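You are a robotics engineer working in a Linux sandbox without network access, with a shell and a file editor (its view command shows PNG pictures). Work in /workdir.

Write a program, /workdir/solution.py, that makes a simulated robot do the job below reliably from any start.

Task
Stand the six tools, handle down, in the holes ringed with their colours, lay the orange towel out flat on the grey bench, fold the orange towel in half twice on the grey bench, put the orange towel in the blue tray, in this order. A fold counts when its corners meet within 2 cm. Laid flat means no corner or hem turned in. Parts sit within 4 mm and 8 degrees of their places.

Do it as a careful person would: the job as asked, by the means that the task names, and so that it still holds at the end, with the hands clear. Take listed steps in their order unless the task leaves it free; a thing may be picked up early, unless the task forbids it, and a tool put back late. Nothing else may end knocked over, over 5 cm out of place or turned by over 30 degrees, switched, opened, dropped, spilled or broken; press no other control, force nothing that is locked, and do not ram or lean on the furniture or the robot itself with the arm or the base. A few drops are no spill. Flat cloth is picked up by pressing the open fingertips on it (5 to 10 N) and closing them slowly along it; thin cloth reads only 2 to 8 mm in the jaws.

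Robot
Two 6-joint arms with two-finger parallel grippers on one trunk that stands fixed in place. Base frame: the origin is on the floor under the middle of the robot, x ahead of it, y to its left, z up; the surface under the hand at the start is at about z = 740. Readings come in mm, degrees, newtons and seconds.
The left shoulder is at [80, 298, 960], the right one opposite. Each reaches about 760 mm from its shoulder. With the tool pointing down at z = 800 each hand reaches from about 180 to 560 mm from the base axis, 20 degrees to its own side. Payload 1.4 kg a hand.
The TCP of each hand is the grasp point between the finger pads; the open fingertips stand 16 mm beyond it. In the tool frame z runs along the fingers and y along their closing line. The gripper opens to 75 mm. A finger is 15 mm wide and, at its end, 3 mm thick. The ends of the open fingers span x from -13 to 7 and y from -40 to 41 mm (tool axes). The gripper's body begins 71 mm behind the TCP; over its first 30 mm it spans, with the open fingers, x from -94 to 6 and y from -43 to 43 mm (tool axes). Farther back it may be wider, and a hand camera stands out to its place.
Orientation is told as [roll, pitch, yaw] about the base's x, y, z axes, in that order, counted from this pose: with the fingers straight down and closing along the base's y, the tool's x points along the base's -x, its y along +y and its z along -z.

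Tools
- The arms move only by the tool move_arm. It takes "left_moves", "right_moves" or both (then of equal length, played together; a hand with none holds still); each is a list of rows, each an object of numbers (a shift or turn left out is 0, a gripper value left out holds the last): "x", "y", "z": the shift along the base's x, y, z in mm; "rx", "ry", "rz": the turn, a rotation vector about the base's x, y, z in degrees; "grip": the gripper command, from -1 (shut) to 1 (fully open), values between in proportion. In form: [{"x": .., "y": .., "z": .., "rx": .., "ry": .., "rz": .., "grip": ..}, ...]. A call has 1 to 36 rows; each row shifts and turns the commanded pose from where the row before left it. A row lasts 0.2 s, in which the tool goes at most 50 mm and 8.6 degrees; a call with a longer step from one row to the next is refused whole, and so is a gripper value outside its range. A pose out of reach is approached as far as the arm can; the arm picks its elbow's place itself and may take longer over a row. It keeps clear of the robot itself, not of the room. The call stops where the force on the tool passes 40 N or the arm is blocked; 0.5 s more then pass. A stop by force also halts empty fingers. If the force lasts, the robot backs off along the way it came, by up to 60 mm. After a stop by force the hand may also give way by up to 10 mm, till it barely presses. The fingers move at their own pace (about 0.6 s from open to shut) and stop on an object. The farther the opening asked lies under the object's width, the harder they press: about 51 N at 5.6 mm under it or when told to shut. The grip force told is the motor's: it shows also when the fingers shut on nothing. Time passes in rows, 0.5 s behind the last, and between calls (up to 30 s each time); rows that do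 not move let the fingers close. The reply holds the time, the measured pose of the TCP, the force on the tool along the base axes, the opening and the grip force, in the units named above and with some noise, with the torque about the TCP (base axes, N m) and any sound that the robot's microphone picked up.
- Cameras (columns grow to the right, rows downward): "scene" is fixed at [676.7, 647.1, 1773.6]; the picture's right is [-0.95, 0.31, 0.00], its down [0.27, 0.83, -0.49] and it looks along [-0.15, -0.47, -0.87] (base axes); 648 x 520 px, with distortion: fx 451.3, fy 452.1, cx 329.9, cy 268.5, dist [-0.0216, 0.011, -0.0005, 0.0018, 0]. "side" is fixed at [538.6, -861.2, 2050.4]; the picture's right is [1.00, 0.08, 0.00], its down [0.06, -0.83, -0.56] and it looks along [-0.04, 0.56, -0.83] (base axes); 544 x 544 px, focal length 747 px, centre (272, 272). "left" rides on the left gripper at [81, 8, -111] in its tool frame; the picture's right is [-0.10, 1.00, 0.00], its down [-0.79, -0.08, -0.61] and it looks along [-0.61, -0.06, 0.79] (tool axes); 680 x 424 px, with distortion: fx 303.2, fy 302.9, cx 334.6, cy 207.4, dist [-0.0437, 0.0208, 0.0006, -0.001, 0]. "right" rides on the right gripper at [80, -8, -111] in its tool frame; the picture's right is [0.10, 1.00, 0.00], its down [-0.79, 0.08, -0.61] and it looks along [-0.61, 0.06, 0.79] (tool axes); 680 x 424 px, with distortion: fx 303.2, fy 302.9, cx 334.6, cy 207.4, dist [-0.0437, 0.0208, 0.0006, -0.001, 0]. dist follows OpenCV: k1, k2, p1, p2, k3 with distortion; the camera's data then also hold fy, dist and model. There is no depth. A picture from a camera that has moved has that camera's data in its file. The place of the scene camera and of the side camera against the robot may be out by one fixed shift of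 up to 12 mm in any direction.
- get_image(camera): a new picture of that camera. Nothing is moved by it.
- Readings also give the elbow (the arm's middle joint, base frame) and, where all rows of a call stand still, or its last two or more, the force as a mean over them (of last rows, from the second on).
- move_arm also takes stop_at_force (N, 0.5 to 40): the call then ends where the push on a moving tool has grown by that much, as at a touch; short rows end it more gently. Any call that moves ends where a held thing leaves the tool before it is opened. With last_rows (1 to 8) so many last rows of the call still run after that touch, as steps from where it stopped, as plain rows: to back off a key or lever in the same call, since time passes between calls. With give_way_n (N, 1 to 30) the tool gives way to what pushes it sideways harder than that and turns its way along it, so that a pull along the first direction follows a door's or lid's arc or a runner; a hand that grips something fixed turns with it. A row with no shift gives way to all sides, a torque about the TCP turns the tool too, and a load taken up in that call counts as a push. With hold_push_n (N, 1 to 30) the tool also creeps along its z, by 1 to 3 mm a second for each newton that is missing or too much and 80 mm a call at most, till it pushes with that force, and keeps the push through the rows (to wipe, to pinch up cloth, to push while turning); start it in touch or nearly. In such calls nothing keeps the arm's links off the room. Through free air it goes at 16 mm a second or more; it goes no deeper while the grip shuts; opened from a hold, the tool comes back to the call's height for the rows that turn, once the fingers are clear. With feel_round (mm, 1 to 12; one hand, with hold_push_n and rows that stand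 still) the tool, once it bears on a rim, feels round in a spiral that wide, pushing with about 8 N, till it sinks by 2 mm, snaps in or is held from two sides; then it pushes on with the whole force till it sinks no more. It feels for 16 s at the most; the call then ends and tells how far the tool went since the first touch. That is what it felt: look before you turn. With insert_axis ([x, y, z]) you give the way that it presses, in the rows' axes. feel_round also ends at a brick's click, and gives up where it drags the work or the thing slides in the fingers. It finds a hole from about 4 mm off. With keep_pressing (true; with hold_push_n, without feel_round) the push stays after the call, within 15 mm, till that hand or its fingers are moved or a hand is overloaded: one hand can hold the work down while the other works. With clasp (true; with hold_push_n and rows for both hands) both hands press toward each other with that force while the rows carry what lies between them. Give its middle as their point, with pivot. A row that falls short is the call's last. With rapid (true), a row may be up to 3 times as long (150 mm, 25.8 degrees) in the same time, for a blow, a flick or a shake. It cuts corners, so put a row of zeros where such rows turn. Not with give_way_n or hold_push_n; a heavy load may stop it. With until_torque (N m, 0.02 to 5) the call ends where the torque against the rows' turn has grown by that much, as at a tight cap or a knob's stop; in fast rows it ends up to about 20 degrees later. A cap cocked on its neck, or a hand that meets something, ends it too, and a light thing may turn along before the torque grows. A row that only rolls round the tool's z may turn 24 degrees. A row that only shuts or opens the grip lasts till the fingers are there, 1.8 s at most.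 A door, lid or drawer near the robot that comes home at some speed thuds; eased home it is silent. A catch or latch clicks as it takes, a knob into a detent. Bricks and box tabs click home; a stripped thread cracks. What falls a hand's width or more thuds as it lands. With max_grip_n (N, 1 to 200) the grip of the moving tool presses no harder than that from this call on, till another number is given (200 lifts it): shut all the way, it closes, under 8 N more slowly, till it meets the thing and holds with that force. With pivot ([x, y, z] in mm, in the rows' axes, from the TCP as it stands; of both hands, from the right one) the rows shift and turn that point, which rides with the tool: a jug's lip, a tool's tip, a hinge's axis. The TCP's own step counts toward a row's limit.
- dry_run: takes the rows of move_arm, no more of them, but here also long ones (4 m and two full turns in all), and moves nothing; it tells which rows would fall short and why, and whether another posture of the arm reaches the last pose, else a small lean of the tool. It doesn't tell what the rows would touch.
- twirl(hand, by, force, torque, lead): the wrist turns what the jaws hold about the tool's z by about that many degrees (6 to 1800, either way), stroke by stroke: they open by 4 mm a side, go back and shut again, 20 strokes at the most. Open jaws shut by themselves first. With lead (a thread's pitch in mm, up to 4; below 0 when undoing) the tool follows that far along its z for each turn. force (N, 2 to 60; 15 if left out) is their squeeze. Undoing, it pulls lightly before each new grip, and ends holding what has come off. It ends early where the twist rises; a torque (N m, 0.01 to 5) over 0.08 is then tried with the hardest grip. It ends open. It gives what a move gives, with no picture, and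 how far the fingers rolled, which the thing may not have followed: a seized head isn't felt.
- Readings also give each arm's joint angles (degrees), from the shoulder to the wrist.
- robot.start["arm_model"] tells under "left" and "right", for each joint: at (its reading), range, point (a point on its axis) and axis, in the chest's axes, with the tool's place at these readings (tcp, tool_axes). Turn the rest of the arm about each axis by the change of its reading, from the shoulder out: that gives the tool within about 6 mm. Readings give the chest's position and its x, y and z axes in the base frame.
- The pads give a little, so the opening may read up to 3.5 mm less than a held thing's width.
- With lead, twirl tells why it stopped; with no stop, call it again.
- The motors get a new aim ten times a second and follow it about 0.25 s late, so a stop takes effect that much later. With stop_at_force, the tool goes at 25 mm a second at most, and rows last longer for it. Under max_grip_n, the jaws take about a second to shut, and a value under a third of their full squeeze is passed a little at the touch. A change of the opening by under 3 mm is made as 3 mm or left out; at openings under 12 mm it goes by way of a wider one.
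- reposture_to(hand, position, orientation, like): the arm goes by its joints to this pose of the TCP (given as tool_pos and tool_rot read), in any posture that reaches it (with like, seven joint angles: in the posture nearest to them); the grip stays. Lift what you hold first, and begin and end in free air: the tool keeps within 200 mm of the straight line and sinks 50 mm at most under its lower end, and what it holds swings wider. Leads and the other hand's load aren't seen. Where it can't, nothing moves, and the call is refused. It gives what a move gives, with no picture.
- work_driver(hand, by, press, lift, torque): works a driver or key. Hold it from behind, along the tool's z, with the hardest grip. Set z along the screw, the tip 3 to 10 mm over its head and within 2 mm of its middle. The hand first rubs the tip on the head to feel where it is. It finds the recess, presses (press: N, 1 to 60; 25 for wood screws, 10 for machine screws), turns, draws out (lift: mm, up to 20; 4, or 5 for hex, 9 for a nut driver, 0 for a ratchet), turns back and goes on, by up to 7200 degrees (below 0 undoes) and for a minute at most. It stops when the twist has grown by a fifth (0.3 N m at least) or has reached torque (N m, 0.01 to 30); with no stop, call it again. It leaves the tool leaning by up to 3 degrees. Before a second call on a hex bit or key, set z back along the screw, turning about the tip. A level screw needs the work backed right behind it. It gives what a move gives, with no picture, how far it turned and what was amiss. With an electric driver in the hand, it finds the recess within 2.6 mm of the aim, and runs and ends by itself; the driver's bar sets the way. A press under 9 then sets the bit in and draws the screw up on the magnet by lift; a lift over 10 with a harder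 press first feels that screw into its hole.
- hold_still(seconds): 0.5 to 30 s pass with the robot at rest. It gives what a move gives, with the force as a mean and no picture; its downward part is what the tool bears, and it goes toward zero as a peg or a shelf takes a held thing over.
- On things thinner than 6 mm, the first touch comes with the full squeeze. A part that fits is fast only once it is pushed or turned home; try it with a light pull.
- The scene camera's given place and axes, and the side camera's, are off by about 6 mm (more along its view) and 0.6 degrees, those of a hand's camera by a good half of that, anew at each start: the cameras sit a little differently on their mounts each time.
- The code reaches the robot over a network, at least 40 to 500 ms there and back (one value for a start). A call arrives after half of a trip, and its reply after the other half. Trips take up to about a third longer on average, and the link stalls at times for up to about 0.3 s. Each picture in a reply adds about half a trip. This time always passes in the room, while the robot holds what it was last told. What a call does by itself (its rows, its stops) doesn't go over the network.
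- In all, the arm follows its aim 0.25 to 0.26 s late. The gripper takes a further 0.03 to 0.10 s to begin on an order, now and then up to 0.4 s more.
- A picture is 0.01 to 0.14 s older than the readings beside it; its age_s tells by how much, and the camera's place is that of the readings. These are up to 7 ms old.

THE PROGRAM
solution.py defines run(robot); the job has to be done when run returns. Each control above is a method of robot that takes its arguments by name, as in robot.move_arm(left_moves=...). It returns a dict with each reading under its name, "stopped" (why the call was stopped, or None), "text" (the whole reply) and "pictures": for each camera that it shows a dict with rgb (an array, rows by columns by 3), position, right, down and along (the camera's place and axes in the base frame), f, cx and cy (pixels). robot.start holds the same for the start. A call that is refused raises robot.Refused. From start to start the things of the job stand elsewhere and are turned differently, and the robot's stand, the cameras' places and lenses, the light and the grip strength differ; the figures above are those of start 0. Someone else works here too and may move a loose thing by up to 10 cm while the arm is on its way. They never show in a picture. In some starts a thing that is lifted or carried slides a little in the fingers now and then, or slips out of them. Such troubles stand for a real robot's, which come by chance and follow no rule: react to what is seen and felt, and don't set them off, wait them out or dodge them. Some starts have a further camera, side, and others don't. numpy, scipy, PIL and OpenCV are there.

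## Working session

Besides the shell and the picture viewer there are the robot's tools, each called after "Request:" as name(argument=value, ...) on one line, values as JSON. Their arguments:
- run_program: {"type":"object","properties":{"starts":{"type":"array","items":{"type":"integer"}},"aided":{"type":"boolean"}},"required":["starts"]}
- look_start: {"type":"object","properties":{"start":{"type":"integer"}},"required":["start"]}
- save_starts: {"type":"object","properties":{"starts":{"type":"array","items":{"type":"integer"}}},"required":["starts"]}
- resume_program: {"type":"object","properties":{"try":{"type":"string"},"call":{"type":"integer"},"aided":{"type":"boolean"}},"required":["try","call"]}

Start 0 reads:
t: 0.0
left_tool_pos: [290.8, 269.9, 979.7]
left_tool_rot: [-0.4, -0.9, -0.5]
left_ft_force: [0.2, 0.3, -1.0]
left_wrist_torque: [-0.01, -0.03, 0.03]
left_gripper_width: 75.1
left_gripper_force: 0.1
left_joint angles: [6.1, 0.0, 0.0, 104.5, 74.6, 89.7, 5.6]
left_elbow: [80.1, 297.9, 1223.9]
right_tool_pos: [268.2, -29.4, 981.5]
right_tool_rot: [1.4, 0.3, 1.2]
right_ft_force: [-0.6, -0.2, 0.0]
right_wrist_torque: [-0.02, -0.04, 0.0]
right_gripper_width: 75.1
right_gripper_force: 0.1
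right_joint angles: [46.6, 21.2, 0.0, 79.0, 79.0, 88.8, 45.4]
right_elbow: [139.0, -215.8, 1206.1]
chest position: [0.0, 0.0, 960.0]
chest axes: [[1.0, 0.0, 0.0], [0.0, 1.0, 0.0], [0.0, 0.0, 1.0]]
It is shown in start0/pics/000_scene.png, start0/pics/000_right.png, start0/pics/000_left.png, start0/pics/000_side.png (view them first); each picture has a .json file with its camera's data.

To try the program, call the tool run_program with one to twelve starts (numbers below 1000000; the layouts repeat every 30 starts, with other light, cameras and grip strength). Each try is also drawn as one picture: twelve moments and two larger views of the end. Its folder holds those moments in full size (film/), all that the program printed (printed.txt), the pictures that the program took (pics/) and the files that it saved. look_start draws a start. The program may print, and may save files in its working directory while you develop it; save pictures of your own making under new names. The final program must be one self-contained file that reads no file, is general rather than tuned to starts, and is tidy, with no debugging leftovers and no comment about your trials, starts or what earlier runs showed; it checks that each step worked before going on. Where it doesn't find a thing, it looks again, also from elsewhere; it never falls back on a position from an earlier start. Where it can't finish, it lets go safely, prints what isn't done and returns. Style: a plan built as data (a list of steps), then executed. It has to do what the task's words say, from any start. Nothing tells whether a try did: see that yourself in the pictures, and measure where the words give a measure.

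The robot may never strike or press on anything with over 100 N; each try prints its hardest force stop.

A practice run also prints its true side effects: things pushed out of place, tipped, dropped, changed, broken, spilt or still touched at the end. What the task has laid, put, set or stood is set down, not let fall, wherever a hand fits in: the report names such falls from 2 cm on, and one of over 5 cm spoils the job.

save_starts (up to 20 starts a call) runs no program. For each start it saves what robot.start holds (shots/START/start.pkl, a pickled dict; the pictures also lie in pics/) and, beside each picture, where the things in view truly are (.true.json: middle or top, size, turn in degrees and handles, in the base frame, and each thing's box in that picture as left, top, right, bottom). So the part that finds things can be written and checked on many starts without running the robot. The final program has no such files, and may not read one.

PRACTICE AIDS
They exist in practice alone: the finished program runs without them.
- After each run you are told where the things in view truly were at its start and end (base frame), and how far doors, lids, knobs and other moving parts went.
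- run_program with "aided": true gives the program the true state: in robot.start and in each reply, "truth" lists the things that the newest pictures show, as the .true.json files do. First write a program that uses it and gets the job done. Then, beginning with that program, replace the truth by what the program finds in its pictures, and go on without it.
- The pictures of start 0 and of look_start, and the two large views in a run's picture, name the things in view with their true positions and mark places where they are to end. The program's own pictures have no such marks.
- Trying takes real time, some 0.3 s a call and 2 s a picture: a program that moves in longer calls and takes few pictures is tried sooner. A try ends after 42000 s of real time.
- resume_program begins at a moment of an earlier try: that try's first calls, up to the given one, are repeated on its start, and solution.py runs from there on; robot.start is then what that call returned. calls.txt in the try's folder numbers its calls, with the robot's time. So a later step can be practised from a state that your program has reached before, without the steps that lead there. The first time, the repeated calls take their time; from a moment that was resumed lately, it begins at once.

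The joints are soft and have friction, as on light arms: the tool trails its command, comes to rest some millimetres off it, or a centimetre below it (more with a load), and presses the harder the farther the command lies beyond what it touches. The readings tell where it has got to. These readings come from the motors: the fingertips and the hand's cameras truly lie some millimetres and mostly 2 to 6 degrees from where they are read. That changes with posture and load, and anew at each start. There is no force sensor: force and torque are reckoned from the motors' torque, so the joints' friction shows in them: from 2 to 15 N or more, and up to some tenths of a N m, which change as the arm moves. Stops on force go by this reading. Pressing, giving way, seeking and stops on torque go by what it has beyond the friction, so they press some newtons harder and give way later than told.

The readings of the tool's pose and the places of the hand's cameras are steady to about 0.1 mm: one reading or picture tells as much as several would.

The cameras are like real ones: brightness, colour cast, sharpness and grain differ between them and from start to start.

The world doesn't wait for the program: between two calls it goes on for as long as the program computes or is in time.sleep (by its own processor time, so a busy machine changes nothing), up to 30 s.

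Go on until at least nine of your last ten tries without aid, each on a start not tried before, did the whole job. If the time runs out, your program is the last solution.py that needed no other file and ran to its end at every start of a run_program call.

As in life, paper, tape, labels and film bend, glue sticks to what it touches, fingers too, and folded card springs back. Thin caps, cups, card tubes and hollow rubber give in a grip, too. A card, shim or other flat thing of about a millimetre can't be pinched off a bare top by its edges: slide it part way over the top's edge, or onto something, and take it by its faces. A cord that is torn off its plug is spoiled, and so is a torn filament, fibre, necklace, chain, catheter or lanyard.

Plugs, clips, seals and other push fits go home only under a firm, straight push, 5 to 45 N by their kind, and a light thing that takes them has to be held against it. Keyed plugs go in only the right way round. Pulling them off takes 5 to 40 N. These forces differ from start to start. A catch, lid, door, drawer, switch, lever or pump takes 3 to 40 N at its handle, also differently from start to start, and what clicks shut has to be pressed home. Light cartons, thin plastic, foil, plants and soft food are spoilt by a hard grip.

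```bash
cd /workdir; ls -laR . | head -100; cat start0/pics/*.json; nproc; free -g; python3 -c "import cv2, numpy, scipy, sys; print(cv2.__version__, numpy.__version__, scipy.__version__, sys.version)"
```

```text
.:
total 16
drwxr-xr-x  4 agent agent 4096 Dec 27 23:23 .
drwxr-xr-x 22 root  root  4096 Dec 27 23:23 ..
drwxr-xr-x  2 agent agent 4096 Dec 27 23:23 pics
drwxr-xr-x  3 agent agent 4096 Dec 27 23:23 start0

./pics:
total 8
drwxr-xr-x 2 agent agent 4096 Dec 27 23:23 .
drwxr-xr-x 4 agent agent 4096 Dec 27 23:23 ..

./start0:
total 12
drwxr-xr-x 3 agent agent 4096 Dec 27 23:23 .
drwxr-xr-x 4 agent agent 4096 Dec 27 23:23 ..
drwxr-xr-x 2 agent agent 4096 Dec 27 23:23 pics

./start0/pics:
total 1604
drwxr-xr-x 2 agent agent   4096 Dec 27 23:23 .
drwxr-xr-x 3 agent agent   4096 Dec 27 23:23 ..
-rw-r--r-- 1 agent agent    274 Jan  1  1970 000_left.json
-rw-r--r-- 1 agent agent 373485 Jan  1  1970 000_left.png
-rw-r--r-- 1 agent agent    273 Jan  1  1970 000_right.json
-rw-r--r-- 1 agent agent 386295 Jan  1  1970 000_right.png
-rw-r--r-- 1 agent agent    273 Jan  1  1970 000_scene.json
-rw-r--r-- 1 agent agent 426231 Jan  1  1970 000_scene.png
-rw-r--r-- 1 agent agent    196 Jan  1  1970 000_side.json
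-rw-r--r-- 1 agent agent 419539 Jan  1  1970 000_side.png
{"position": [208.9, 280.8, 1089.7], "right": [0.1064, 0.9943, -0.0059], "down": [0.7766, -0.0793, 0.6251], "along": [0.621, -0.071, -0.7806], "f": 303.2, "cx": 334.6, "cy": 207.4, "fy": 302.9, "dist": [-0.0437, 0.0208, 0.0006, -0.001, 0], "model": "radial", "age_s": 0.017}{"position": [189.7, -41.1, 1093.9], "right": [-0.1194, 0.9926, 0.0242], "down": [0.7893, 0.0801, 0.6088], "along": [0.6022, 0.0918, -0.793], "f": 303.2, "cx": 334.6, "cy": 207.4, "fy": 302.9, "dist": [-0.0437, 0.0208, 0.0006, -0.001, 0], "model": "radial", "age_s": 0.023}{"position": [676.7, 647.1, 1773.6], "right": [-0.9513, 0.3081, 0.0], "down": [0.2688, 0.8299, -0.489], "along": [-0.1507, -0.4652, -0.8723], "f": 451.3, "cx": 329.9, "cy": 268.5, "fy": 452.1, "dist": [-0.0216, 0.011, -0.0005, 0.0018, 0], "model": "radial", "age_s": 0.039}{"position": [538.6, -861.2, 2050.4], "right": [0.9971, 0.0764, 0.0], "down": [0.0633, -0.8265, -0.5594], "along": [-0.0427, 0.5578, -0.8289], "f": 747.3, "cx": 272.0, "cy": 272.0, "age_s": 0.023}2
               total        used        free      shared  buff/cache   available
Mem:               3           0           3           0           0           3
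Swap:              0           0           0
4.12.0 2.3.5 1.16.1 3.13.15 (main, Aug  5 2026, 12:25:43) [GCC 15.3.0]
```

View /workdir/start0/pics/000_scene.png

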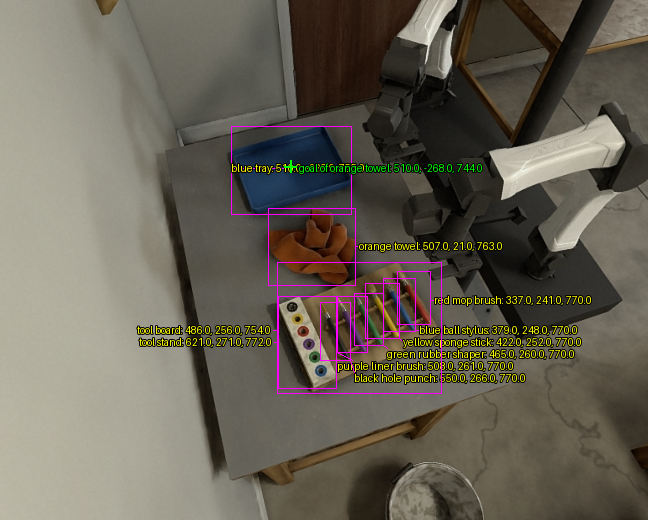

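View /workdir/start0/pics/000_right.png

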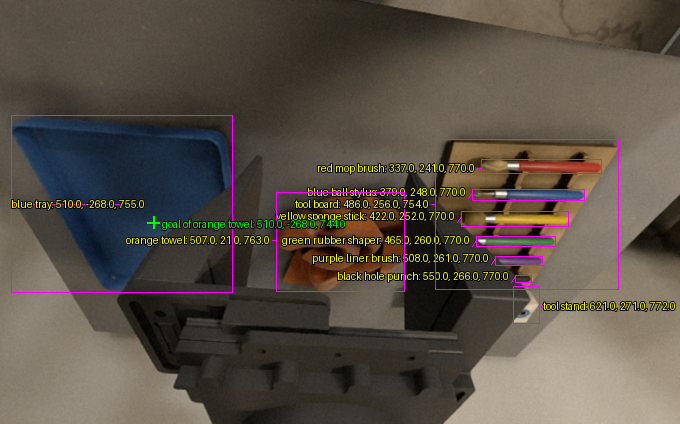

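View /workdir/start0/pics/000_left.png

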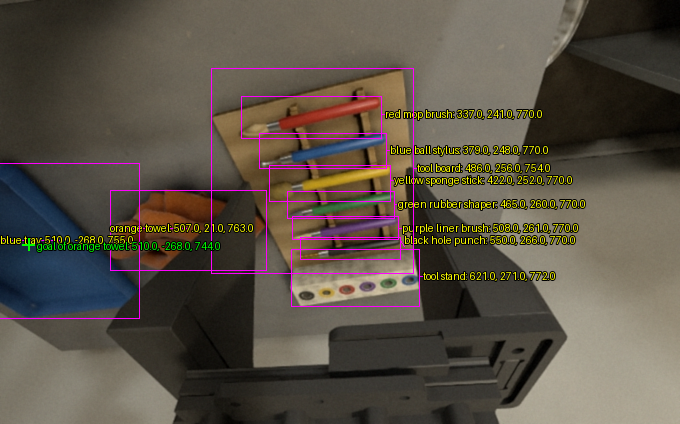

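View /workdir/start0/pics/000_side.png

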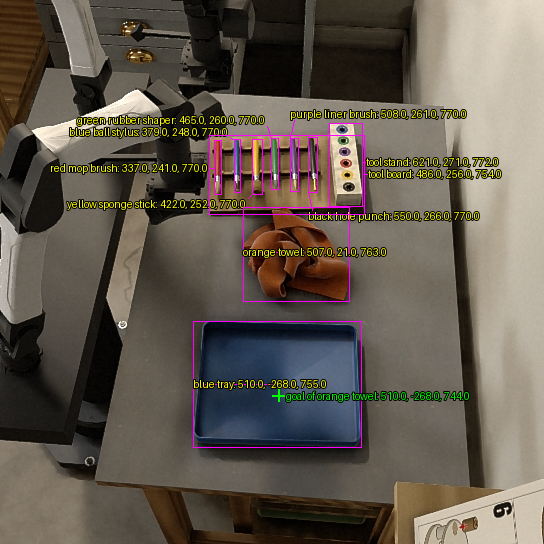

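Request:
save_starts(starts=[0,1,2,3,4,5,6,7,8,9,10,11,12,13,14,15,16,17,18,19])

```text
shots/0: start.pkl, pics/000_scene.true.json, pics/000_right.true.json, pics/000_left.true.json, pics/000_side.true.json
shots/1: start.pkl, pics/000_scene.true.json, pics/000_right.true.json, pics/000_left.true.json, pics/000_side.true.json
shots/2: start.pkl, pics/000_scene.true.json, pics/000_right.true.json, pics/000_left.true.json, pics/000_side.true.json
shots/3: start.pkl, pics/000_scene.true.json, pics/000_right.true.json, pics/000_left.true.json, pics/000_side.true.json
shots/4: start.pkl, pics/000_scene.true.json, pics/000_right.true.json, pics/000_left.true.json, pics/000_side.true.json
shots/5: start.pkl, pics/000_scene.true.json, pics/000_right.true.json, pics/000_left.true.json, pics/000_side.true.json
shots/6: start.pkl, pics/000_scene.true.json, pics/000_right.true.json, pics/000_left.true.json, pics/000_side.true.json
shots/7: start.pkl, pics/000_scene.true.json, pics/000_right.true.json, pics/000_left.true.json, pics/000_side.true.json
shots/8: start.pkl, pics/000_scene.true.json, pics/000_right.true.json, pics/000_left.true.json, pics/000_side.true.json
shots/9: start.pkl, pics/000_scene.true.json, pics/000_right.true.json, pics/000_left.true.json, pics/000_side.true.json
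shots/10: start.pkl, pics/000_scene.true.json, pics/000_right.true.json, pics/000_left.true.json, pics/000_side.true.json
shots/11: start.pkl, pics/000_scene.true.json, pics/000_right.true.json, pics/000_left.true.json, pics/000_side.true.json
shots/12: start.pkl, pics/000_scene.true.json, pics/000_right.true.json, pics/000_left.true.json, pics/000_side.true.json
shots/13: start.pkl, pics/000_scene.true.json, pics/000_right.true.json, pics/000_left.true.json, pics/000_side.true.json
shots/14: start.pkl, pics/000_scene.true.json, pics/000_right.true.json, pics/000_left.true.json, pics/000_side.true.json
shots/15: start.pkl, pics/000_scene.true.json, pics/000_right.true.json, pics/000_left.true.json, pics/000_side.true.json
shots/16: start.pkl, pics/000_scene.true.json, pics/000_right.true.json, pics/000_left.true.json, pics/000_side.true.json
shots/17: start.pkl, pics/000_scene.true.json, pics/000_right.true.json, pics/000_left.true.json, pics/000_side.true.json
shots/18: start.pkl, pics/000_scene.true.json, pics/000_right.true.json, pics/000_left.true.json, pics/000_side.true.json
shots/19: start.pkl, pics/000_scene.true.json, pics/000_right.true.json, pics/000_left.true.json, pics/000_side.true.json
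```

```bash
cd /workdir; ls -R shots | head -40; ls pics | head
```

```text
shots:
0
1
10
11
12
13
14
15
16
17
18
19
2
3
4
5
6
7
8
9

shots/0:
pics
start.pkl

shots/0/pics:
000_left.json
000_left.png
000_left.true.json
000_right.json
000_right.png
000_right.true.json
000_scene.json
000_scene.png
000_scene.true.json
000_side.json
000_side.png
000_side.true.json
```

```bash
cd /workdir; cat shots/0/pics/000_scene.true.json; echo; python3 -c "
import pickle,numpy as np
s=pickle.load(open('shots/0/start.pkl','rb'))
for k,v in s.items():
    if k=='pictures':
        for c,p in v.items(): print(c,{a:(b if a!='rgb' else b.shape) for a,b in p.items()})
    else: print(k,':',v)
"
```

```text
{"time_s": 0.0, "things": [{"name": "tool stand", "centre": [621.0, 271.0, 772.0], "size": [208.0, 54.0, 40.0], "yaw": -84.0, "tilt": 0, "foot_top_z": [752.0, 792.0], "box": [278, 296, 336, 388]}, {"name": "red mop brush", "centre": [337.0, 241.0, 770.0], "size": [16.0, 16.0, 156.0], "yaw": 6.0, "tilt": 90, "foot_top_z": [761.0, 780.0], "box": [397, 271, 430, 324]}, {"name": "blue ball stylus", "centre": [379.0, 248.0, 770.0], "size": [13.0, 13.0, 152.0], "yaw": 6.0, "tilt": 90, "foot_top_z": [762.0, 778.0], "box": [383, 278, 415, 331]}, {"name": "yellow sponge stick", "centre": [422.0, 252.0, 770.0], "size": [22.0, 22.0, 154.0], "yaw": 6.0, "tilt": 90, "foot_top_z": [757.0, 784.0], "box": [365, 283, 399, 338]}, {"name": "green rubber shaper", "centre": [465.0, 260.0, 770.0], "size": [13.0, 13.0, 147.0], "yaw": 6.0, "tilt": 90, "foot_top_z": [762.0, 778.0], "box": [354, 293, 383, 345]}, {"name": "purple liner brush", "centre": [508.0, 261.0, 770.0], "size": [13.0, 13.0, 154.0], "yaw": 6.0, "tilt": 90, "foot_top_z": [762.0, 778.0], "box": [337, 296, 367, 352]}, {"name": "black hole punch",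 "centre": [550.0, 266.0, 770.0], "size": [13.0, 13.0, 155.0], "yaw": 6.0, "tilt": 90, "foot_top_z": [762.0, 778.0], "box": [320, 302, 350, 360]}, {"name": "orange towel", "centre": [507.0, 21.0, 763.0], "corners": [[497.0, 146.0, 757.0], [415.0, 34.0, 758.0], [472.0, -79.0, 755.0], [633.0, -57.0, 745.0]], "top_z": 806.0, "own_corners": [[436.0, 70.0, 743.0], [503.0, -39.0, 745.0], [629.0, -75.0, 748.0], [480.0, 72.0, 772.0]], "lies_open": 0.28, "box": [268, 208, 355, 285]}, {"name": "grey bench", "top": [530.0, 15.0, 740.0], "size": [970.0, 650.0], "yaw": -90.0}, {"name": "blue tray", "top": [510.0, -268.0, 744.0], "size": [228.0, 288.0], "yaw": -87.0}, {"name": "tool board", "centre": [486.0, 256.0, 754.0], "size": [220.0, 340.0, 28.0], "yaw": -84.0, "tilt": 0, "foot_top_z": [740.0, 768.0], "box": [277, 262, 441, 393]}, {"name": "blue tray", "centre": [510.0, -268.0, 755.0], "size": [240.0, 300.0, 30.0], "yaw": -87.0, "tilt": 0, "foot_top_z": [740.0, 770.0], "box": [231, 126, 351, 214]}]}
stopped : None
text : t: 0.0
left_tool_pos: [290.8, 269.9, 979.7]
left_tool_rot: [-0.4, -0.9, -0.5]
left_ft_force: [0.2, 0.3, -1.0]
left_wrist_torque: [-0.01, -0.03, 0.03]
left_gripper_width: 75.1
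left_gripper_force: 0.1
left_joint angles: [6.1, 0.0, 0.0, 104.5, 74.6, 89.7, 5.6]
left_elbow: [80.1, 297.9, 1223.9]
right_tool_pos: [268.2, -29.4, 981.5]
right_tool_rot: [1.4, 0.3, 1.2]
right_ft_force: [-0.6, -0.2, 0.0]
right_wrist_torque: [-0.02, -0.04, 0.0]
right_gripper_width: 75.1
right_gripper_force: 0.1
right_joint angles: [46.6, 21.2, 0.0, 79.0, 79.0, 88.8, 45.4]
right_elbow: [139.0, -215.8, 1206.1]
chest position: [0.0, 0.0, 960.0]
chest axes: [[1.0, 0.0, 0.0], [0.0, 1.0, 0.0], [0.0, 0.0, 1.0]]
t : 0.0
left_tool_pos : [290.8, 269.9, 979.7]
left_tool_rot : [-0.4, -0.9, -0.5]
left_ft_force : [0.2, 0.3, -1.0]
left_wrist_torque : [-0.01, -0.03, 0.03]
left_gripper_width : 75.1
left_gripper_force : 0.1
left_joint angles : [6.1, 0.0, 0.0, 104.5, 74.6, 89.7, 5.6]
left_elbow : [80.1, 297.9, 1223.9]
right_tool_pos : [268.2, -29.4, 981.5]
right_tool_rot : [1.4, 0.3, 1.2]
right_ft_force : [-0.6, -0.2, 0.0]
right_wrist_torque : [-0.02, -0.04, 0.0]
right_gripper_width : 75.1
right_gripper_force : 0.1
right_joint angles : [46.6, 21.2, 0.0, 79.0, 79.0, 88.8, 45.4]
right_elbow : [139.0, -215.8, 1206.1]
chest position : [0.0, 0.0, 960.0]
chest axes : [[1.0, 0.0, 0.0], [0.0, 1.0, 0.0], [0.0, 0.0, 1.0]]
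scene {'position': array([ 676.7,  647.1, 1773.6]), 'right': array([-0.9513,  0.3081,  0.    ]), 'down': array([ 0.2688,  0.8299, -0.489 ]), 'along': array([-0.1507, -0.4652, -0.8723]), 'f': 451.3, 'cx': 329.9, 'cy': 268.5, 'fy': 452.1, 'dist': array([-0.0216,  0.011 , -0.0005,  0.0018,  0.    ]), 'model': 'radial', 'age_s': 0.039, 'rgb': (520, 648, 3)}
right {'position': array([ 189.7,  -41.1, 1093.9]), 'right': array([-0.1194,  0.9926,  0.0242]), 'down': array([0.7893, 0.0801, 0.6088]), 'along': array([ 0.6022,  0.0918, -0.793 ]), 'f': 303.2, 'cx': 334.6, 'cy': 207.4, 'fy': 302.9, 'dist': array([-0.0437,  0.0208,  0.0006, -0.001 ,  0.    ]), 'model': 'radial', 'age_s': 0.023, 'rgb': (424, 680, 3)}
left {'position': array([ 208.9,  280.8, 1089.7]), 'right': array([ 0.1064,  0.9943, -0.0059]), 'down': array([ 0.7766, -0.0793,  0.6251]), 'along': array([ 0.621 , -0.071 , -0.7806]), 'f': 303.2, 'cx': 334.6, 'cy': 207.4, 'fy': 302.9, 'dist': array([-0.0437,  0.0208,  0.0006, -0.001 ,  0.    ]), 'model': 'radial', 'age_s': 0.017, 'rgb': (424, 680, 3)}
side {'position': array([ 538.6, -861.2, 2050.4]), 'right': array([0.9971, 0.0764, 0.    ]), 'down': array([ 0.0633, -0.8265, -0.5594]), 'along': array([-0.0427,  0.5578, -0.8289]), 'f': 747.3, 'cx': 272.0, 'cy': 272.0, 'age_s': 0.023, 'rgb': (544, 544, 3)}
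arm_model : {'left': {'at': [6.12, 0.0, 0.0, 104.46, 74.56, 89.71, 5.58], 'range': [[-148.0, 173.0], [-88.0, 118.0], [0.0, 0.0], [2.0, 175.0], [-88.0, 88.0], [2.0, 178.0], [-118.0, 118.0]], 'point': [[60.0, 300.0, -40.9], [79.9, 297.8, 0.0], [79.9, 297.8, 0.0], [79.9, 297.8, 264.0], [330.7, 270.9, 260.9], [371.2, 266.6, 187.6], [332.5, 270.6, 151.6]], 'axis': [[0.0, 0.0, -1.0], [0.1067, 0.9943, 0.0], [0.0, 0.0, 0.0], [0.1067, 0.9943, 0.0], [0.1067, 0.9943, 0.0], [0.9942, -0.1067, 0.017], [-0.0164, 0.0069, 0.9998]], 'slides': [False, False, False, False, False, False, False], 'tcp': [290.7, 270.1, 19.9], 'tool_axes': [[-0.9998, 0.0095, -0.0164], [0.0096, 0.9999, -0.0068], [0.0164, -0.0069, -0.9998]]}, 'right': {'at': [46.57, 21.23, 0.0, 78.97, 79.04, 88.78, 45.36], 'range': [[-148.0, 173.0], [-88.0, 118.0], [0.0, 0.0], [2.0, 175.0], [-88.0, 88.0], [2.0, 178.0], [-118.0, 118.0]], 'point': [[60.0, -300.0, -40.9], [73.7, -285.5, 0.0], [73.7, -285.5, 0.0], [139.5, -216.0, 246.1], [312.5, -33.2, 261.7], [340.4, -3.8, 188.2], [313.0, -31.7, 152.4]], 'axis': [[0.0, 0.0, 1.0], [-0.7262, 0.6875, 0.0], [0.0, 0.0, 0.0], [-0.7262, 0.6875, 0.0], [-0.7262, 0.6875, 0.0], [-0.6874, -0.7261, -0.0131], [-0.0064, 0.0241, -0.9997]], 'slides': [False, False, False, False, False, False, False], 'tcp': [268.2, -29.4, 21.7], 'tool_axes': [[-0.9998, -0.0213, 0.0059], [-0.0211, 0.9995, 0.0243], [-0.0064, 0.0241, -0.9997]]}}
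```

```bash
cd /workdir; python3 -c "
import json,glob,pickle
for i in range(20):
    t=json.load(open(f'shots/{i}/pics/000_scene.true.json'))
    s=pickle.load(open(f'shots/{i}/start.pkl','rb'))
    print('=====',i, list(s['pictures'].keys()), s['left_tool_pos'], s['right_tool_pos'], s['pictures']['scene']['position'], s['pictures']['scene']['f'],s['pictures']['scene']['rgb'].shape, s['pictures']['left']['f'],s['pictures']['left']['rgb'].shape)
    L=t if isinstance(t,list) else t.get('things',t)
    for o in L: print('   ',{k:v for k,v in o.items() if k not in ('box',)})
" | cut -c1-220 | head -150
```

```text
===== 0 ['scene', 'right', 'left', 'side'] [290.8, 269.9, 979.7] [268.2, -29.4, 981.5] [ 676.7  647.1 1773.6] 451.3 (520, 648, 3) 303.2 (424, 680, 3)
    {'name': 'tool stand', 'centre': [621.0, 271.0, 772.0], 'size': [208.0, 54.0, 40.0], 'yaw': -84.0, 'tilt': 0, 'foot_top_z': [752.0, 792.0]}
    {'name': 'red mop brush', 'centre': [337.0, 241.0, 770.0], 'size': [16.0, 16.0, 156.0], 'yaw': 6.0, 'tilt': 90, 'foot_top_z': [761.0, 780.0]}
    {'name': 'blue ball stylus', 'centre': [379.0, 248.0, 770.0], 'size': [13.0, 13.0, 152.0], 'yaw': 6.0, 'tilt': 90, 'foot_top_z': [762.0, 778.0]}
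    {'name': 'yellow sponge stick', 'centre': [422.0, 252.0, 770.0], 'size': [22.0, 22.0, 154.0], 'yaw': 6.0, 'tilt': 90, 'foot_top_z': [757.0, 784.0]}
    {'name': 'green rubber shaper', 'centre': [465.0, 260.0, 770.0], 'size': [13.0, 13.0, 147.0], 'yaw': 6.0, 'tilt': 90, 'foot_top_z': [762.0, 778.0]}
    {'name': 'purple liner brush', 'centre': [508.0, 261.0, 770.0], 'size': [13.0, 13.0, 154.0], 'yaw': 6.0, 'tilt': 90, 'foot_top_z': [762.0, 778.0]}
    {'name': 'black hole punch', 'centre': [550.0, 266.0, 770.0], 'size': [13.0, 13.0, 155.0], 'yaw': 6.0, 'tilt': 90, 'foot_top_z': [762.0, 778.0]}
    {'name': 'orange towel', 'centre': [507.0, 21.0, 763.0], 'corners': [[497.0, 146.0, 757.0], [415.0, 34.0, 758.0], [472.0, -79.0, 755.0], [633.0, -57.0, 745.0]], 'top_z': 806.0, 'own_corners': [[436.0, 70.0, 743.0], [
    {'name': 'grey bench', 'top': [530.0, 15.0, 740.0], 'size': [970.0, 650.0], 'yaw': -90.0}
    {'name': 'blue tray', 'top': [510.0, -268.0, 744.0], 'size': [228.0, 288.0], 'yaw': -87.0}
    {'name': 'tool board', 'centre': [486.0, 256.0, 754.0], 'size': [220.0, 340.0, 28.0], 'yaw': -84.0, 'tilt': 0, 'foot_top_z': [740.0, 768.0]}
    {'name': 'blue tray', 'centre': [510.0, -268.0, 755.0], 'size': [240.0, 300.0, 30.0], 'yaw': -87.0, 'tilt': 0, 'foot_top_z': [740.0, 770.0]}
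===== 1 ['scene', 'right', 'left', 'side'] [318.9, 236.8, 980.4] [271.0, -18.0, 982.8] [ 171.6 -914.8 1457.3] 488.3 (520, 648, 3) 303.2 (424, 680, 3)
    {'name': 'tool stand', 'centre': [625.0, 211.0, 772.0], 'size': [208.0, 54.0, 40.0], 'yaw': -99.0, 'tilt': 0, 'foot_top_z': [752.0, 792.0]}
    {'name': 'red mop brush', 'centre': [343.0, 256.0, 770.0], 'size': [16.0, 16.0, 156.0], 'yaw': -9.0, 'tilt': 90, 'foot_top_z': [761.0, 780.0]}
    {'name': 'blue ball stylus', 'centre': [386.0, 251.0, 770.0], 'size': [13.0, 13.0, 152.0], 'yaw': -9.0, 'tilt': 90, 'foot_top_z': [762.0, 778.0]}
    {'name': 'yellow sponge stick', 'centre': [428.0, 244.0, 770.0], 'size': [22.0, 22.0, 154.0], 'yaw': -9.0, 'tilt': 90, 'foot_top_z': [757.0, 784.0]}
    {'name': 'green rubber shaper', 'centre': [471.0, 241.0, 770.0], 'size': [13.0, 13.0, 147.0], 'yaw': -9.0, 'tilt': 90, 'foot_top_z': [762.0, 778.0]}
    {'name': 'purple liner brush', 'centre': [513.0, 231.0, 770.0], 'size': [13.0, 13.0, 154.0], 'yaw': -9.0, 'tilt': 90, 'foot_top_z': [762.0, 778.0]}
    {'name': 'black hole punch', 'centre': [556.0, 224.0, 770.0], 'size': [13.0, 13.0, 155.0], 'yaw': -9.0, 'tilt': 90, 'foot_top_z': [762.0, 778.0]}
    {'name': 'orange towel', 'centre': [509.0, -27.0, 762.0], 'corners': [[515.0, 109.0, 758.0], [415.0, -18.0, 758.0], [472.0, -129.0, 755.0], [628.0, -125.0, 747.0]], 'top_z': 806.0, 'own_corners': [[435.0, 19.0, 743.0
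    {'name': 'grey bench', 'top': [530.0, -35.0, 740.0], 'size': [970.0, 650.0], 'yaw': -90.0}
    {'name': 'blue tray', 'top': [501.0, -352.0, 744.0], 'size': [228.0, 288.0], 'yaw': -89.0}
    {'name': 'tool board', 'centre': [491.0, 231.0, 754.0], 'size': [220.0, 340.0, 28.0], 'yaw': -99.0, 'tilt': 0, 'foot_top_z': [740.0, 768.0]}
===== 2 ['scene', 'right', 'left', 'side'] [302.6, 259.9, 979.9] [270.0, -44.6, 980.3] [ 589.2  676.4 1674. ] 466.0 (520, 648, 3) 303.2 (424, 680, 3)
    {'name': 'tool stand', 'centre': [532.0, 247.0, 772.0], 'size': [208.0, 54.0, 40.0], 'yaw': -93.0, 'tilt': 0, 'foot_top_z': [752.0, 792.0]}
    {'name': 'red mop brush', 'centre': [247.0, 266.0, 770.0], 'size': [16.0, 16.0, 156.0], 'yaw': -3.0, 'tilt': 90, 'foot_top_z': [761.0, 780.0]}
    {'name': 'blue ball stylus', 'centre': [290.0, 266.0, 770.0], 'size': [13.0, 13.0, 152.0], 'yaw': -3.0, 'tilt': 90, 'foot_top_z': [762.0, 778.0]}
    {'name': 'yellow sponge stick', 'centre': [333.0, 262.0, 770.0], 'size': [22.0, 22.0, 154.0], 'yaw': -3.0, 'tilt': 90, 'foot_top_z': [757.0, 784.0]}
    {'name': 'green rubber shaper', 'centre': [376.0, 263.0, 770.0], 'size': [13.0, 13.0, 147.0], 'yaw': -3.0, 'tilt': 90, 'foot_top_z': [762.0, 778.0]}
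    {'name': 'purple liner brush', 'centre': [419.0, 257.0, 770.0], 'size': [13.0, 13.0, 154.0], 'yaw': -3.0, 'tilt': 90, 'foot_top_z': [762.0, 778.0]}
    {'name': 'black hole punch', 'centre': [462.0, 254.0, 770.0], 'size': [13.0, 13.0, 155.0], 'yaw': -3.0, 'tilt': 90, 'foot_top_z': [762.0, 778.0]}
    {'name': 'orange towel', 'centre': [509.0, -77.0, 762.0], 'corners': [[515.0, 59.0, 758.0], [415.0, -68.0, 758.0], [472.0, -179.0, 755.0], [628.0, -175.0, 747.0]], 'top_z': 806.0, 'own_corners': [[435.0, -31.0, 743.0
    {'name': 'grey bench', 'top': [530.0, -85.0, 740.0], 'size': [970.0, 650.0], 'yaw': -90.0}
    {'name': 'blue tray', 'top': [507.0, -406.0, 744.0], 'size': [228.0, 288.0], 'yaw': -92.0}
    {'name': 'tool board', 'centre': [396.0, 255.0, 754.0], 'size': [220.0, 340.0, 28.0], 'yaw': -93.0, 'tilt': 0, 'foot_top_z': [740.0, 768.0]}
===== 3 ['scene', 'right', 'left', 'side'] [305.1, 253.9, 1027.9] [268.7, -20.4, 982.1] [ 684.7 -742.  1734.8] 620.3 (520, 648, 3) 303.2 (424, 680, 3)
    {'name': 'tool stand', 'centre': [526.0, 233.0, 772.0], 'size': [208.0, 54.0, 40.0], 'yaw': -98.0, 'tilt': 0, 'foot_top_z': [752.0, 792.0]}
    {'name': 'red mop brush', 'centre': [244.0, 274.0, 770.0], 'size': [16.0, 16.0, 156.0], 'yaw': -8.0, 'tilt': 90, 'foot_top_z': [761.0, 780.0]}
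    {'name': 'blue ball stylus', 'centre': [287.0, 270.0, 770.0], 'size': [13.0, 13.0, 152.0], 'yaw': -8.0, 'tilt': 90, 'foot_top_z': [762.0, 778.0]}
    {'name': 'yellow sponge stick', 'centre': [329.0, 263.0, 770.0], 'size': [22.0, 22.0, 154.0], 'yaw': -8.0, 'tilt': 90, 'foot_top_z': [757.0, 784.0]}
    {'name': 'green rubber shaper', 'centre': [372.0, 261.0, 770.0], 'size': [13.0, 13.0, 147.0], 'yaw': -8.0, 'tilt': 90, 'foot_top_z': [762.0, 778.0]}
    {'name': 'purple liner brush', 'centre': [414.0, 251.0, 770.0], 'size': [13.0, 13.0, 154.0], 'yaw': -8.0, 'tilt': 90, 'foot_top_z': [762.0, 778.0]}
    {'name': 'black hole punch', 'centre': [457.0, 245.0, 770.0], 'size': [13.0, 13.0, 155.0], 'yaw': -8.0, 'tilt': 90, 'foot_top_z': [762.0, 778.0]}
    {'name': 'orange towel', 'centre': [459.0, -77.0, 762.0], 'corners': [[465.0, 59.0, 758.0], [365.0, -68.0, 758.0], [422.0, -179.0, 755.0], [578.0, -175.0, 747.0]], 'top_z': 806.0, 'own_corners': [[385.0, -31.0, 743.0
    {'name': 'grey bench', 'top': [480.0, -85.0, 740.0], 'size': [970.0, 650.0], 'yaw': -90.0}
    {'name': 'blue tray', 'top': [564.0, -375.0, 744.0], 'size': [228.0, 288.0], 'yaw': -92.0}
    {'name': 'tool board', 'centre': [392.0, 251.0, 754.0], 'size': [220.0, 340.0, 28.0], 'yaw': -98.0, 'tilt': 0, 'foot_top_z': [740.0, 768.0]}
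===== 4 ['scene', 'right', 'left', 'side'] [189.0, 528.3, 1021.1] [269.8, -1.8, 982.4] [ 667.7 -898.8 1438.5] 623.3 (520, 648, 3) 303.2 (424, 680, 3)
    {'name': 'tool stand', 'centre': [616.0, 345.0, 772.0], 'size': [208.0, 54.0, 40.0], 'yaw': -87.0, 'tilt': 0, 'foot_top_z': [752.0, 792.0]}
    {'name': 'red mop brush', 'centre': [330.0, 334.0, 770.0], 'size': [16.0, 16.0, 156.0], 'yaw': 3.0, 'tilt': 90, 'foot_top_z': [761.0, 780.0]}
    {'name': 'blue ball stylus', 'centre': [373.0, 338.0, 770.0], 'size': [13.0, 13.0, 152.0], 'yaw': 3.0, 'tilt': 90, 'foot_top_z': [762.0, 778.0]}
    {'name': 'yellow sponge stick', 'centre': [416.0, 339.0, 770.0], 'size': [22.0, 22.0, 154.0], 'yaw': 3.0, 'tilt': 90, 'foot_top_z': [757.0, 784.0]}
    {'name': 'green rubber shaper', 'centre': [459.0, 345.0, 770.0], 'size': [13.0, 13.0, 147.0], 'yaw': 3.0, 'tilt': 90, 'foot_top_z': [762.0, 778.0]}
    {'name': 'purple liner brush', 'centre': [502.0, 343.0, 770.0], 'size': [13.0, 13.0, 154.0], 'yaw': 3.0, 'tilt': 90, 'foot_top_z': [762.0, 778.0]}
    {'name': 'black hole punch', 'centre': [545.0, 344.0, 770.0], 'size': [13.0, 13.0, 155.0], 'yaw': 3.0, 'tilt': 90, 'foot_top_z': [762.0, 778.0]}
    {'name': 'orange towel', 'centre': [509.0, 23.0, 762.0], 'corners': [[515.0, 159.0, 758.0], [415.0, 32.0, 758.0], [472.0, -79.0, 755.0], [628.0, -75.0, 747.0]], 'top_z': 806.0, 'own_corners': [[435.0, 69.0, 743.0], [
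    {'name': 'grey bench', 'top': [530.0, 15.0, 740.0], 'size': [970.0, 650.0], 'yaw': -90.0}
    {'name': 'blue tray', 'top': [431.0, -328.0, 744.0], 'size': [228.0, 288.0], 'yaw': -86.0}
    {'name': 'blue tray', 'centre': [431.0, -328.0, 755.0], 'size': [240.0, 300.0, 30.0], 'yaw': -86.0, 'tilt': 0, 'foot_top_z': [740.0, 770.0]}
    {'name': 'tool board', 'centre': [480.0, 339.0, 754.0], 'size': [220.0, 340.0, 28.0], 'yaw': -87.0, 'tilt': 0, 'foot_top_z': [740.0, 768.0]}
===== 5 ['scene', 'right', 'left', 'side'] [296.4, 314.4, 1026.9] [268.7, -30.7, 982.2] [ 659.2  832.3 1588.7] 465.9 (520, 648, 3) 303.2 (424, 680, 3)
    {'name': 'tool stand', 'centre': [501.0, 239.0, 772.0], 'size': [208.0, 54.0, 40.0], 'yaw': -93.0, 'tilt': 0, 'foot_top_z': [752.0, 792.0]}
    {'name': 'red mop brush', 'centre': [216.0, 254.0, 770.0], 'size': [16.0, 16.0, 156.0], 'yaw': -3.0, 'tilt': 90, 'foot_top_z': [761.0, 780.0]}
    {'name': 'blue ball stylus', 'centre': [259.0, 254.0, 770.0], 'size': [13.0, 13.0, 152.0], 'yaw': -3.0, 'tilt': 90, 'foot_top_z': [762.0, 778.0]}
    {'name': 'yellow sponge stick', 'centre': [302.0, 251.0, 770.0], 'size': [22.0, 22.0, 154.0], 'yaw': -3.0, 'tilt': 90, 'foot_top_z': [757.0, 784.0]}
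    {'name': 'green rubber shaper', 'centre': [345.0, 253.0, 770.0], 'size': [13.0, 13.0, 147.0], 'yaw': -3.0, 'tilt': 90, 'foot_top_z': [762.0, 778.0]}
    {'name': 'purple liner brush', 'centre': [388.0, 247.0, 770.0], 'size': [13.0, 13.0, 154.0], 'yaw': -3.0, 'tilt': 90, 'foot_top_z': [762.0, 778.0]}
    {'name': 'black hole punch', 'centre': [431.0, 245.0, 770.0], 'size': [13.0, 13.0, 155.0], 'yaw': -3.0, 'tilt': 90, 'foot_top_z': [762.0, 778.0]}
    {'name': 'orange towel', 'centre': [457.0, 22.0, 763.0], 'corners': [[488.0, 133.0, 779.0], [365.0, 34.0, 758.0], [422.0, -79.0, 755.0], [584.0, -57.0, 745.0]], 'top_z': 806.0, 'own_corners': [[386.0, 70.0, 743.0], [
    {'name': 'grey bench', 'top': [480.0, 15.0, 740.0], 'size': [970.0, 650.0], 'yaw': -90.0}
    {'name': 'blue tray', 'top': [373.0, -318.0, 744.0], 'size': [228.0, 288.0], 'yaw': -95.0}
    {'name': 'tool board', 'centre': [365.0, 245.0, 754.0], 'size': [220.0, 340.0, 28.0], 'yaw': -93.0, 'tilt': 0, 'foot_top_z': [740.0, 768.0]}
    {'name': 'blue tray', 'centre': [373.0, -318.0, 755.0], 'size': [240.0, 300.0, 30.0], 'yaw': -95.0, 'tilt': 0, 'foot_top_z': [740.0, 770.0]}
===== 6 ['scene', 'right', 'left', 'side'] [302.2, 315.1, 980.4] [269.8, -20.7, 982.2] [ 671.5 -715.8 1679. ] 597.2 (520, 648, 3) 303.2 (424, 680, 3)
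    {'name': 'tool stand', 'centre': [601.0, 297.0, 772.0], 'size': [208.0, 54.0, 40.0], 'yaw': -96.0, 'tilt': 0, 'foot_top_z': [752.0, 792.0]}
    {'name': 'red mop brush', 'centre': [318.0, 330.0, 770.0], 'size': [16.0, 16.0, 156.0], 'yaw': -6.0, 'tilt': 90, 'foot_top_z': [761.0, 780.0]}
    {'name': 'blue ball stylus', 'centre': [361.0, 327.0, 770.0], 'size': [13.0, 13.0, 152.0], 'yaw': -6.0, 'tilt': 90, 'foot_top_z': [762.0, 778.0]}
    {'name': 'yellow sponge stick', 'centre': [403.0, 322.0, 770.0], 'size': [22.0, 22.0, 154.0], 'yaw': -6.0, 'tilt': 90, 'foot_top_z': [757.0, 784.0]}
    {'name': 'green rubber shaper', 'centre': [447.0, 320.0, 770.0], 'size': [13.0, 13.0, 147.0], 'yaw': -6.0, 'tilt': 90, 'foot_top_z': [762.0, 778.0]}
    {'name': 'purple liner brush', 'centre': [489.0, 312.0, 770.0], 'size': [13.0, 13.0, 154.0], 'yaw': -6.0, 'tilt': 90, 'foot_top_z': [762.0, 778.0]}
    {'name': 'black hole punch', 'centre': [532.0, 307.0, 770.0], 'size': [13.0, 13.0, 155.0], 'yaw': -6.0, 'tilt': 90, 'foot_top_z': [762.0, 778.0]}
    {'name': 'orange towel', 'centre': [459.0, 23.0, 762.0], 'corners': [[465.0, 159.0, 758.0], [365.0, 32.0, 758.0], [422.0, -79.0, 755.0], [578.0, -75.0, 747.0]], 'top_z': 806.0, 'own_corners': [[385.0, 69.0, 743.0], [
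    {'name': 'grey bench', 'top': [480.0, 15.0, 740.0], 'size': [970.0, 650.0], 'yaw': -90.0}
    {'name': 'blue tray', 'top': [511.0, -317.0, 744.0], 'size': [228.0, 288.0], 'yaw': -91.0}
    {'name': 'tool board', 'centre': [466.0, 312.0, 754.0], 'size': [220.0, 340.0, 28.0], 'yaw': -96.0, 'tilt': 0, 'foot_top_z': [740.0, 768.0]}
===== 7 ['scene', 'right', 'left', 'side'] [278.9, 278.0, 980.6] [272.0, 9.6, 982.6] [ 708.6  659.7 1698. ] 451.1 (520, 648, 3) 303.2 (424, 680, 3)
    {'name': 'tool stand', 'centre': [581.0, 291.0, 772.0], 'size': [208.0, 54.0, 40.0], 'yaw': -82.0, 'tilt': 0, 'foot_top_z': [752.0, 792.0]}
    {'name': 'red mop brush', 'centre': [298.0, 252.0, 770.0], 'size': [16.0, 16.0, 156.0], 'yaw': 8.0, 'tilt': 90, 'foot_top_z': [761.0, 780.0]}
    {'name': 'blue ball stylus', 'centre': [340.0, 260.0, 770.0], 'size': [13.0, 13.0, 152.0], 'yaw': 8.0, 'tilt': 90, 'foot_top_z': [762.0, 778.0]}
    {'name': 'yellow sponge stick', 'centre': [383.0, 266.0, 770.0], 'size': [22.0, 22.0, 154.0], 'yaw': 8.0, 'tilt': 90, 'foot_top_z': [757.0, 784.0]}
    {'name': 'green rubber shaper', 'centre': [425.0, 275.0, 770.0], 'size': [13.0, 13.0, 147.0], 'yaw': 8.0, 'tilt': 90, 'foot_top_z': [762.0, 778.0]}
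    {'name': 'purple liner brush', 'centre': [468.0, 278.0, 770.0], 'size': [13.0, 13.0, 154.0], 'yaw': 8.0, 'tilt': 90, 'foot_top_z': [762.0, 778.0]}
    {'name': 'black hole punch', 'centre': [511.0, 283.0, 770.0], 'size': [13.0, 13.0, 155.0], 'yaw': 8.0, 'tilt': 90, 'foot_top_z': [762.0, 778.0]}
    {'name': 'orange towel', 'centre': [459.0, -27.0, 762.0], 'corners': [[465.0, 109.0, 758.0], [365.0, -18.0, 758.0], [422.0, -129.0, 755.0], [578.0, -125.0, 747.0]], 'top_z': 806.0, 'own_corners': [[385.0, 19.0, 743.0
    {'name': 'grey bench', 'top': [480.0, -35.0, 740.0], 'size': [970.0, 650.0], 'yaw': -90.0}
    {'name': 'blue tray', 'top': [352.0, -332.0, 744.0], 'size': [228.0, 288.0], 'yaw': -99.0}
    {'name': 'tool board', 'centre': [446.0, 272.0, 754.0], 'size': [220.0, 340.0, 28.0], 'yaw': -82.0, 'tilt': 0, 'foot_top_z': [740.0, 768.0]}
    {'name': 'blue tray', 'centre': [352.0, -332.0, 755.0], 'size': [240.0, 300.0, 30.0], 'yaw': -99.0, 'tilt': 0, 'foot_top_z': [740.0, 770.0]}
===== 8 ['scene', 'right', 'left', 'side'] [292.7, 269.1, 979.6] [269.5, -58.4, 981.3] [ 765.3 -679.7 1735.5] 608.4 (520, 648, 3) 303.2 (424, 680, 3)
    {'name': 'tool stand', 'centre': [562.0, 202.0, 772.0], 'size': [208.0, 54.0, 40.0], 'yaw': -110.0, 'tilt': 0, 'foot_top_z': [752.0, 792.0]}
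    {'name': 'red mop brush', 'centre': [295.0, 302.0, 770.0], 'size': [16.0, 16.0, 156.0], 'yaw': -20.0, 'tilt': 90, 'foot_top_z': [761.0, 780.0]}
    {'name': 'blue ball stylus', 'centre': [336.0, 289.0, 770.0], 'size': [13.0, 13.0, 152.0], 'yaw': -20.0, 'tilt': 90, 'foot_top_z': [762.0, 778.0]}
    {'name': 'yellow sponge stick', 'centre': [376.0, 273.0, 770.0], 'size': [22.0, 22.0, 154.0], 'yaw': -20.0, 'tilt': 90, 'foot_top_z': [757.0, 784.0]}
    {'name': 'green rubber shaper', 'centre': [418.0, 262.0, 770.0], 'size': [13.0, 13.0, 147.0], 'yaw': -20.0, 'tilt': 90, 'foot_top_z': [762.0, 778.0]}
    {'name': 'purple liner brush', 'centre': [457.0, 244.0, 770.0], 'size': [13.0, 13.0, 154.0], 'yaw': -20.0, 'tilt': 90, 'foot_top_z': [762.0, 778.0]}
    {'name': 'black hole punch', 'centre': [497.0, 228.0, 770.0], 'size': [13.0, 13.0, 155.0], 'yaw': -20.0, 'tilt': 90, 'foot_top_z': [762.0, 778.0]}
    {'name': 'orange towel', 'centre': [508.0, -28.0, 762.0], 'corners': [[508.0, 104.0, 756.0], [415.0, -17.0, 758.0], [472.0, -129.0, 755.0], [633.0, -107.0, 745.0]], 'top_z': 806.0, 'own_corners': [[435.0, 20.0, 743.0
    {'name': 'grey bench', 'top': [530.0, -35.0, 740.0], 'size': [970.0, 650.0], 'yaw': -90.0}
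    {'name': 'blue tray', 'top': [479.0, -308.0, 744.0], 'size': [228.0, 288.0], 'yaw': -94.0}
    {'name': 'tool board', 'centre': [435.0, 248.0, 754.0], 'size': [220.0, 340.0, 28.0], 'yaw': -110.0, 'tilt': 0, 'foot_top_z': [740.0, 768.0]}
    {'name': 'blue tray', 'centre': [479.0, -308.0, 755.0], 'size': [240.0, 300.0, 30.0], 'yaw': -94.0, 'tilt': 0, 'foot_top_z': [740.0, 770.0]}
===== 9 ['scene', 'right', 'left', 'side'] [303.0, 254.0, 1000.7] [269.6, -45.9, 981.4] [ 401.8 -873.  1595.5] 506.1 (520, 648, 3) 303.2 (424, 680, 3)
    {'name': 'tool stand', 'centre': [630.0, 307.0, 772.0], 'size': [208.0, 54.0, 40.0], 'yaw': -70.0, 'tilt': 0, 'foot_top_z': [752.0, 792.0]}
    {'name': 'red mop brush', 'centre': [361.0, 211.0, 770.0], 'size': [16.0, 16.0, 156.0], 'yaw': 20.0, 'tilt': 90, 'foot_top_z': [761.0, 780.0]}
    {'name': 'blue ball stylus', 'centre': [401.0, 228.0, 770.0], 'size': [13.0, 13.0, 152.0], 'yaw': 20.0, 'tilt': 90, 'foot_top_z': [762.0, 778.0]}
    {'name': 'yellow sponge stick', 'centre': [442.0, 241.0, 770.0], 'size': [22.0, 22.0, 154.0], 'yaw': 20.0, 'tilt': 90, 'foot_top_z': [757.0, 784.0]}
    {'name': 'green rubber shaper', 'centre': [481.0, 260.0, 770.0], 'size': [13.0, 13.0, 147.0], 'yaw': 20.0, 'tilt': 90, 'foot_top_z': [762.0, 778.0]}
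    {'name': 'purple liner brush', 'centre': [522.0, 271.0, 770.0], 'size': [13.0, 13.0, 154.0], 'yaw': 20.0, 'tilt': 90, 'foot_top_z': [762.0, 778.0]}
    {'name': 'black hole punch', 'centre': [563.0, 285.0, 770.0], 'size': [13.0, 13.0, 155.0], 'yaw': 20.0, 'tilt': 90, 'foot_top_z': [762.0, 778.0]}
    {'name': 'orange towel', 'centre': [509.0, -27.0, 762.0], 'corners': [[515.0, 109.0, 758.0], [415.0, -18.0, 758.0], [472.0, -129.0, 755.0], [628.0, -125.0, 747.0]], 'top_z': 806.0, 'own_corners': [[435.0, 19.0, 743.0
    {'name': 'grey bench', 'top': [530.0, -35.0, 740.0], 'size': [970.0, 650.0], 'yaw': -90.0}
    {'name': 'blue tray', 'top': [441.0, -336.0, 744.0], 'size': [228.0, 288.0], 'yaw': -79.0}
    {'name': 'tool board', 'centre': [502.0, 260.0, 754.0], 'size': [220.0, 340.0, 28.0], 'yaw': -70.0, 'tilt': 0, 'foot_top_z': [740.0, 768.0]}
    {'name': 'blue tray', 'centre': [441.0, -336.0, 755.0], 'size': [240.0, 300.0, 30.0], 'yaw': -79.0, 'tilt': 0, 'foot_top_z': [740.0, 770.0]}
===== 10 ['scene', 'right', 'left', 'side'] [242.3, 314.9, 979.7] [267.7, 24.3, 983.2] [ 596.9  938.7 1458.6] 527.8 (520, 648, 3) 303.2 (424, 680, 3)
    {'name': 'tool stand', 'centre': [559.0, 347.0, 772.0], 'size': [208.0, 54.0, 40.0], 'yaw': -87.0, 'tilt': 0, 'foot_top_z': [752.0, 792.0]}
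    {'name': 'red mop brush', 'centre': [273.0, 335.0, 770.0], 'size': [16.0, 16.0, 156.0], 'yaw': 3.0, 'tilt': 90, 'foot_top_z': [761.0, 780.0]}
    {'name': 'blue ball stylus', 'centre': [316.0, 339.0, 770.0], 'size': [13.0, 13.0, 152.0], 'yaw': 3.0, 'tilt': 90, 'foot_top_z': [762.0, 778.0]}
    {'name': 'yellow sponge stick', 'centre': [359.0, 340.0, 770.0], 'size': [22.0, 22.0, 154.0], 'yaw': 3.0, 'tilt': 90, 'foot_top_z': [757.0, 784.0]}
    {'name': 'green rubber shaper', 'centre': [402.0, 346.0, 770.0], 'size': [13.0, 13.0, 147.0], 'yaw': 3.0, 'tilt': 90, 'foot_top_z': [762.0, 778.0]}
    {'name': 'purple liner brush', 'centre': [445.0, 344.0, 770.0], 'size': [13.0, 13.0, 154.0], 'yaw': 3.0, 'tilt': 90, 'foot_top_z': [762.0, 778.0]}
    {'name': 'black hole punch', 'centre': [488.0, 346.0, 770.0], 'size': [13.0, 13.0, 155.0], 'yaw': 3.0, 'tilt': 90, 'foot_top_z': [762.0, 778.0]}
    {'name': 'orange towel', 'centre': [459.0, 23.0, 762.0], 'corners': [[465.0, 159.0, 758.0], [365.0, 32.0, 758.0], [422.0, -79.0, 755.0], [578.0, -75.0, 747.0]], 'top_z': 806.0, 'own_corners': [[385.0, 69.0, 743.0], [
    {'name': 'grey bench', 'top': [480.0, 15.0, 740.0], 'size': [970.0, 650.0], 'yaw': -90.0}
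    {'name': 'blue tray', 'top': [413.0, -296.0, 744.0], 'size': [228.0, 288.0], 'yaw': -73.0}
    {'name': 'tool board', 'centre': [423.0, 340.0, 754.0], 'size': [220.0, 340.0, 28.0], 'yaw': -87.0, 'tilt': 0, 'foot_top_z': [740.0, 768.0]}
    {'name': 'blue tray', 'centre': [413.0, -296.0, 755.0], 'size': [240.0, 300.0, 30.0], 'yaw': -73.0, 'tilt': 0, 'foot_top_z': [740.0, 770.0]}
===== 11 ['scene', 'right', 'left', 'side'] [278.7, 284.7, 979.6] [268.0, -19.6, 981.6] [ 708.7  849.2 1565.4] 471.2 (520, 648, 3) 303.2 (424, 680, 3)
    {'name': 'tool stand', 'centre': [588.0, 245.0, 772.0], 'size': [208.0, 54.0, 40.0], 'yaw': -97.0, 'tilt': 0, 'foot_top_z': [752.0, 792.0]}
    {'name': 'red mop brush', 'centre': [306.0, 283.0, 770.0], 'size': [16.0, 16.0, 156.0], 'yaw': -7.0, 'tilt': 90, 'foot_top_z': [761.0, 780.0]}
    {'name': 'blue ball stylus', 'centre': [348.0, 280.0, 770.0], 'size': [13.0, 13.0, 152.0], 'yaw': -7.0, 'tilt': 90, 'foot_top_z': [762.0, 778.0]}
    {'name': 'yellow sponge stick', 'centre': [391.0, 273.0, 770.0], 'size': [22.0, 22.0, 154.0], 'yaw': -7.0, 'tilt': 90, 'foot_top_z': [757.0, 784.0]}
    {'name': 'green rubber shaper', 'centre': [434.0, 271.0, 770.0], 'size': [13.0, 13.0, 147.0], 'yaw': -7.0, 'tilt': 90, 'foot_top_z': [762.0, 778.0]}
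    {'name': 'purple liner brush', 'centre': [476.0, 262.0, 770.0], 'size': [13.0, 13.0, 154.0], 'yaw': -7.0, 'tilt': 90, 'foot_top_z': [762.0, 778.0]}
    {'name': 'black hole punch', 'centre': [519.0, 256.0, 770.0], 'size': [13.0, 13.0, 155.0], 'yaw': -7.0, 'tilt': 90, 'foot_top_z': [762.0, 778.0]}
    {'name': 'orange towel', 'centre': [506.0, 22.0, 763.0], 'corners': [[494.0, 146.0, 756.0], [415.0, 34.0, 758.0], [472.0, -79.0, 755.0], [633.0, -56.0, 745.0]], 'top_z': 806.0, 'own_corners': [[436.0, 70.0, 743.0], [
    {'name': 'blue tray', 'top': [579.0, -314.0, 744.0], 'size': [228.0, 288.0], 'yaw': -85.0}
    {'name': 'tool board', 'centre': [454.0, 262.0, 754.0], 'size': [220.0, 340.0, 28.0], 'yaw': -97.0, 'tilt': 0, 'foot_top_z': [740.0, 768.0]}
```

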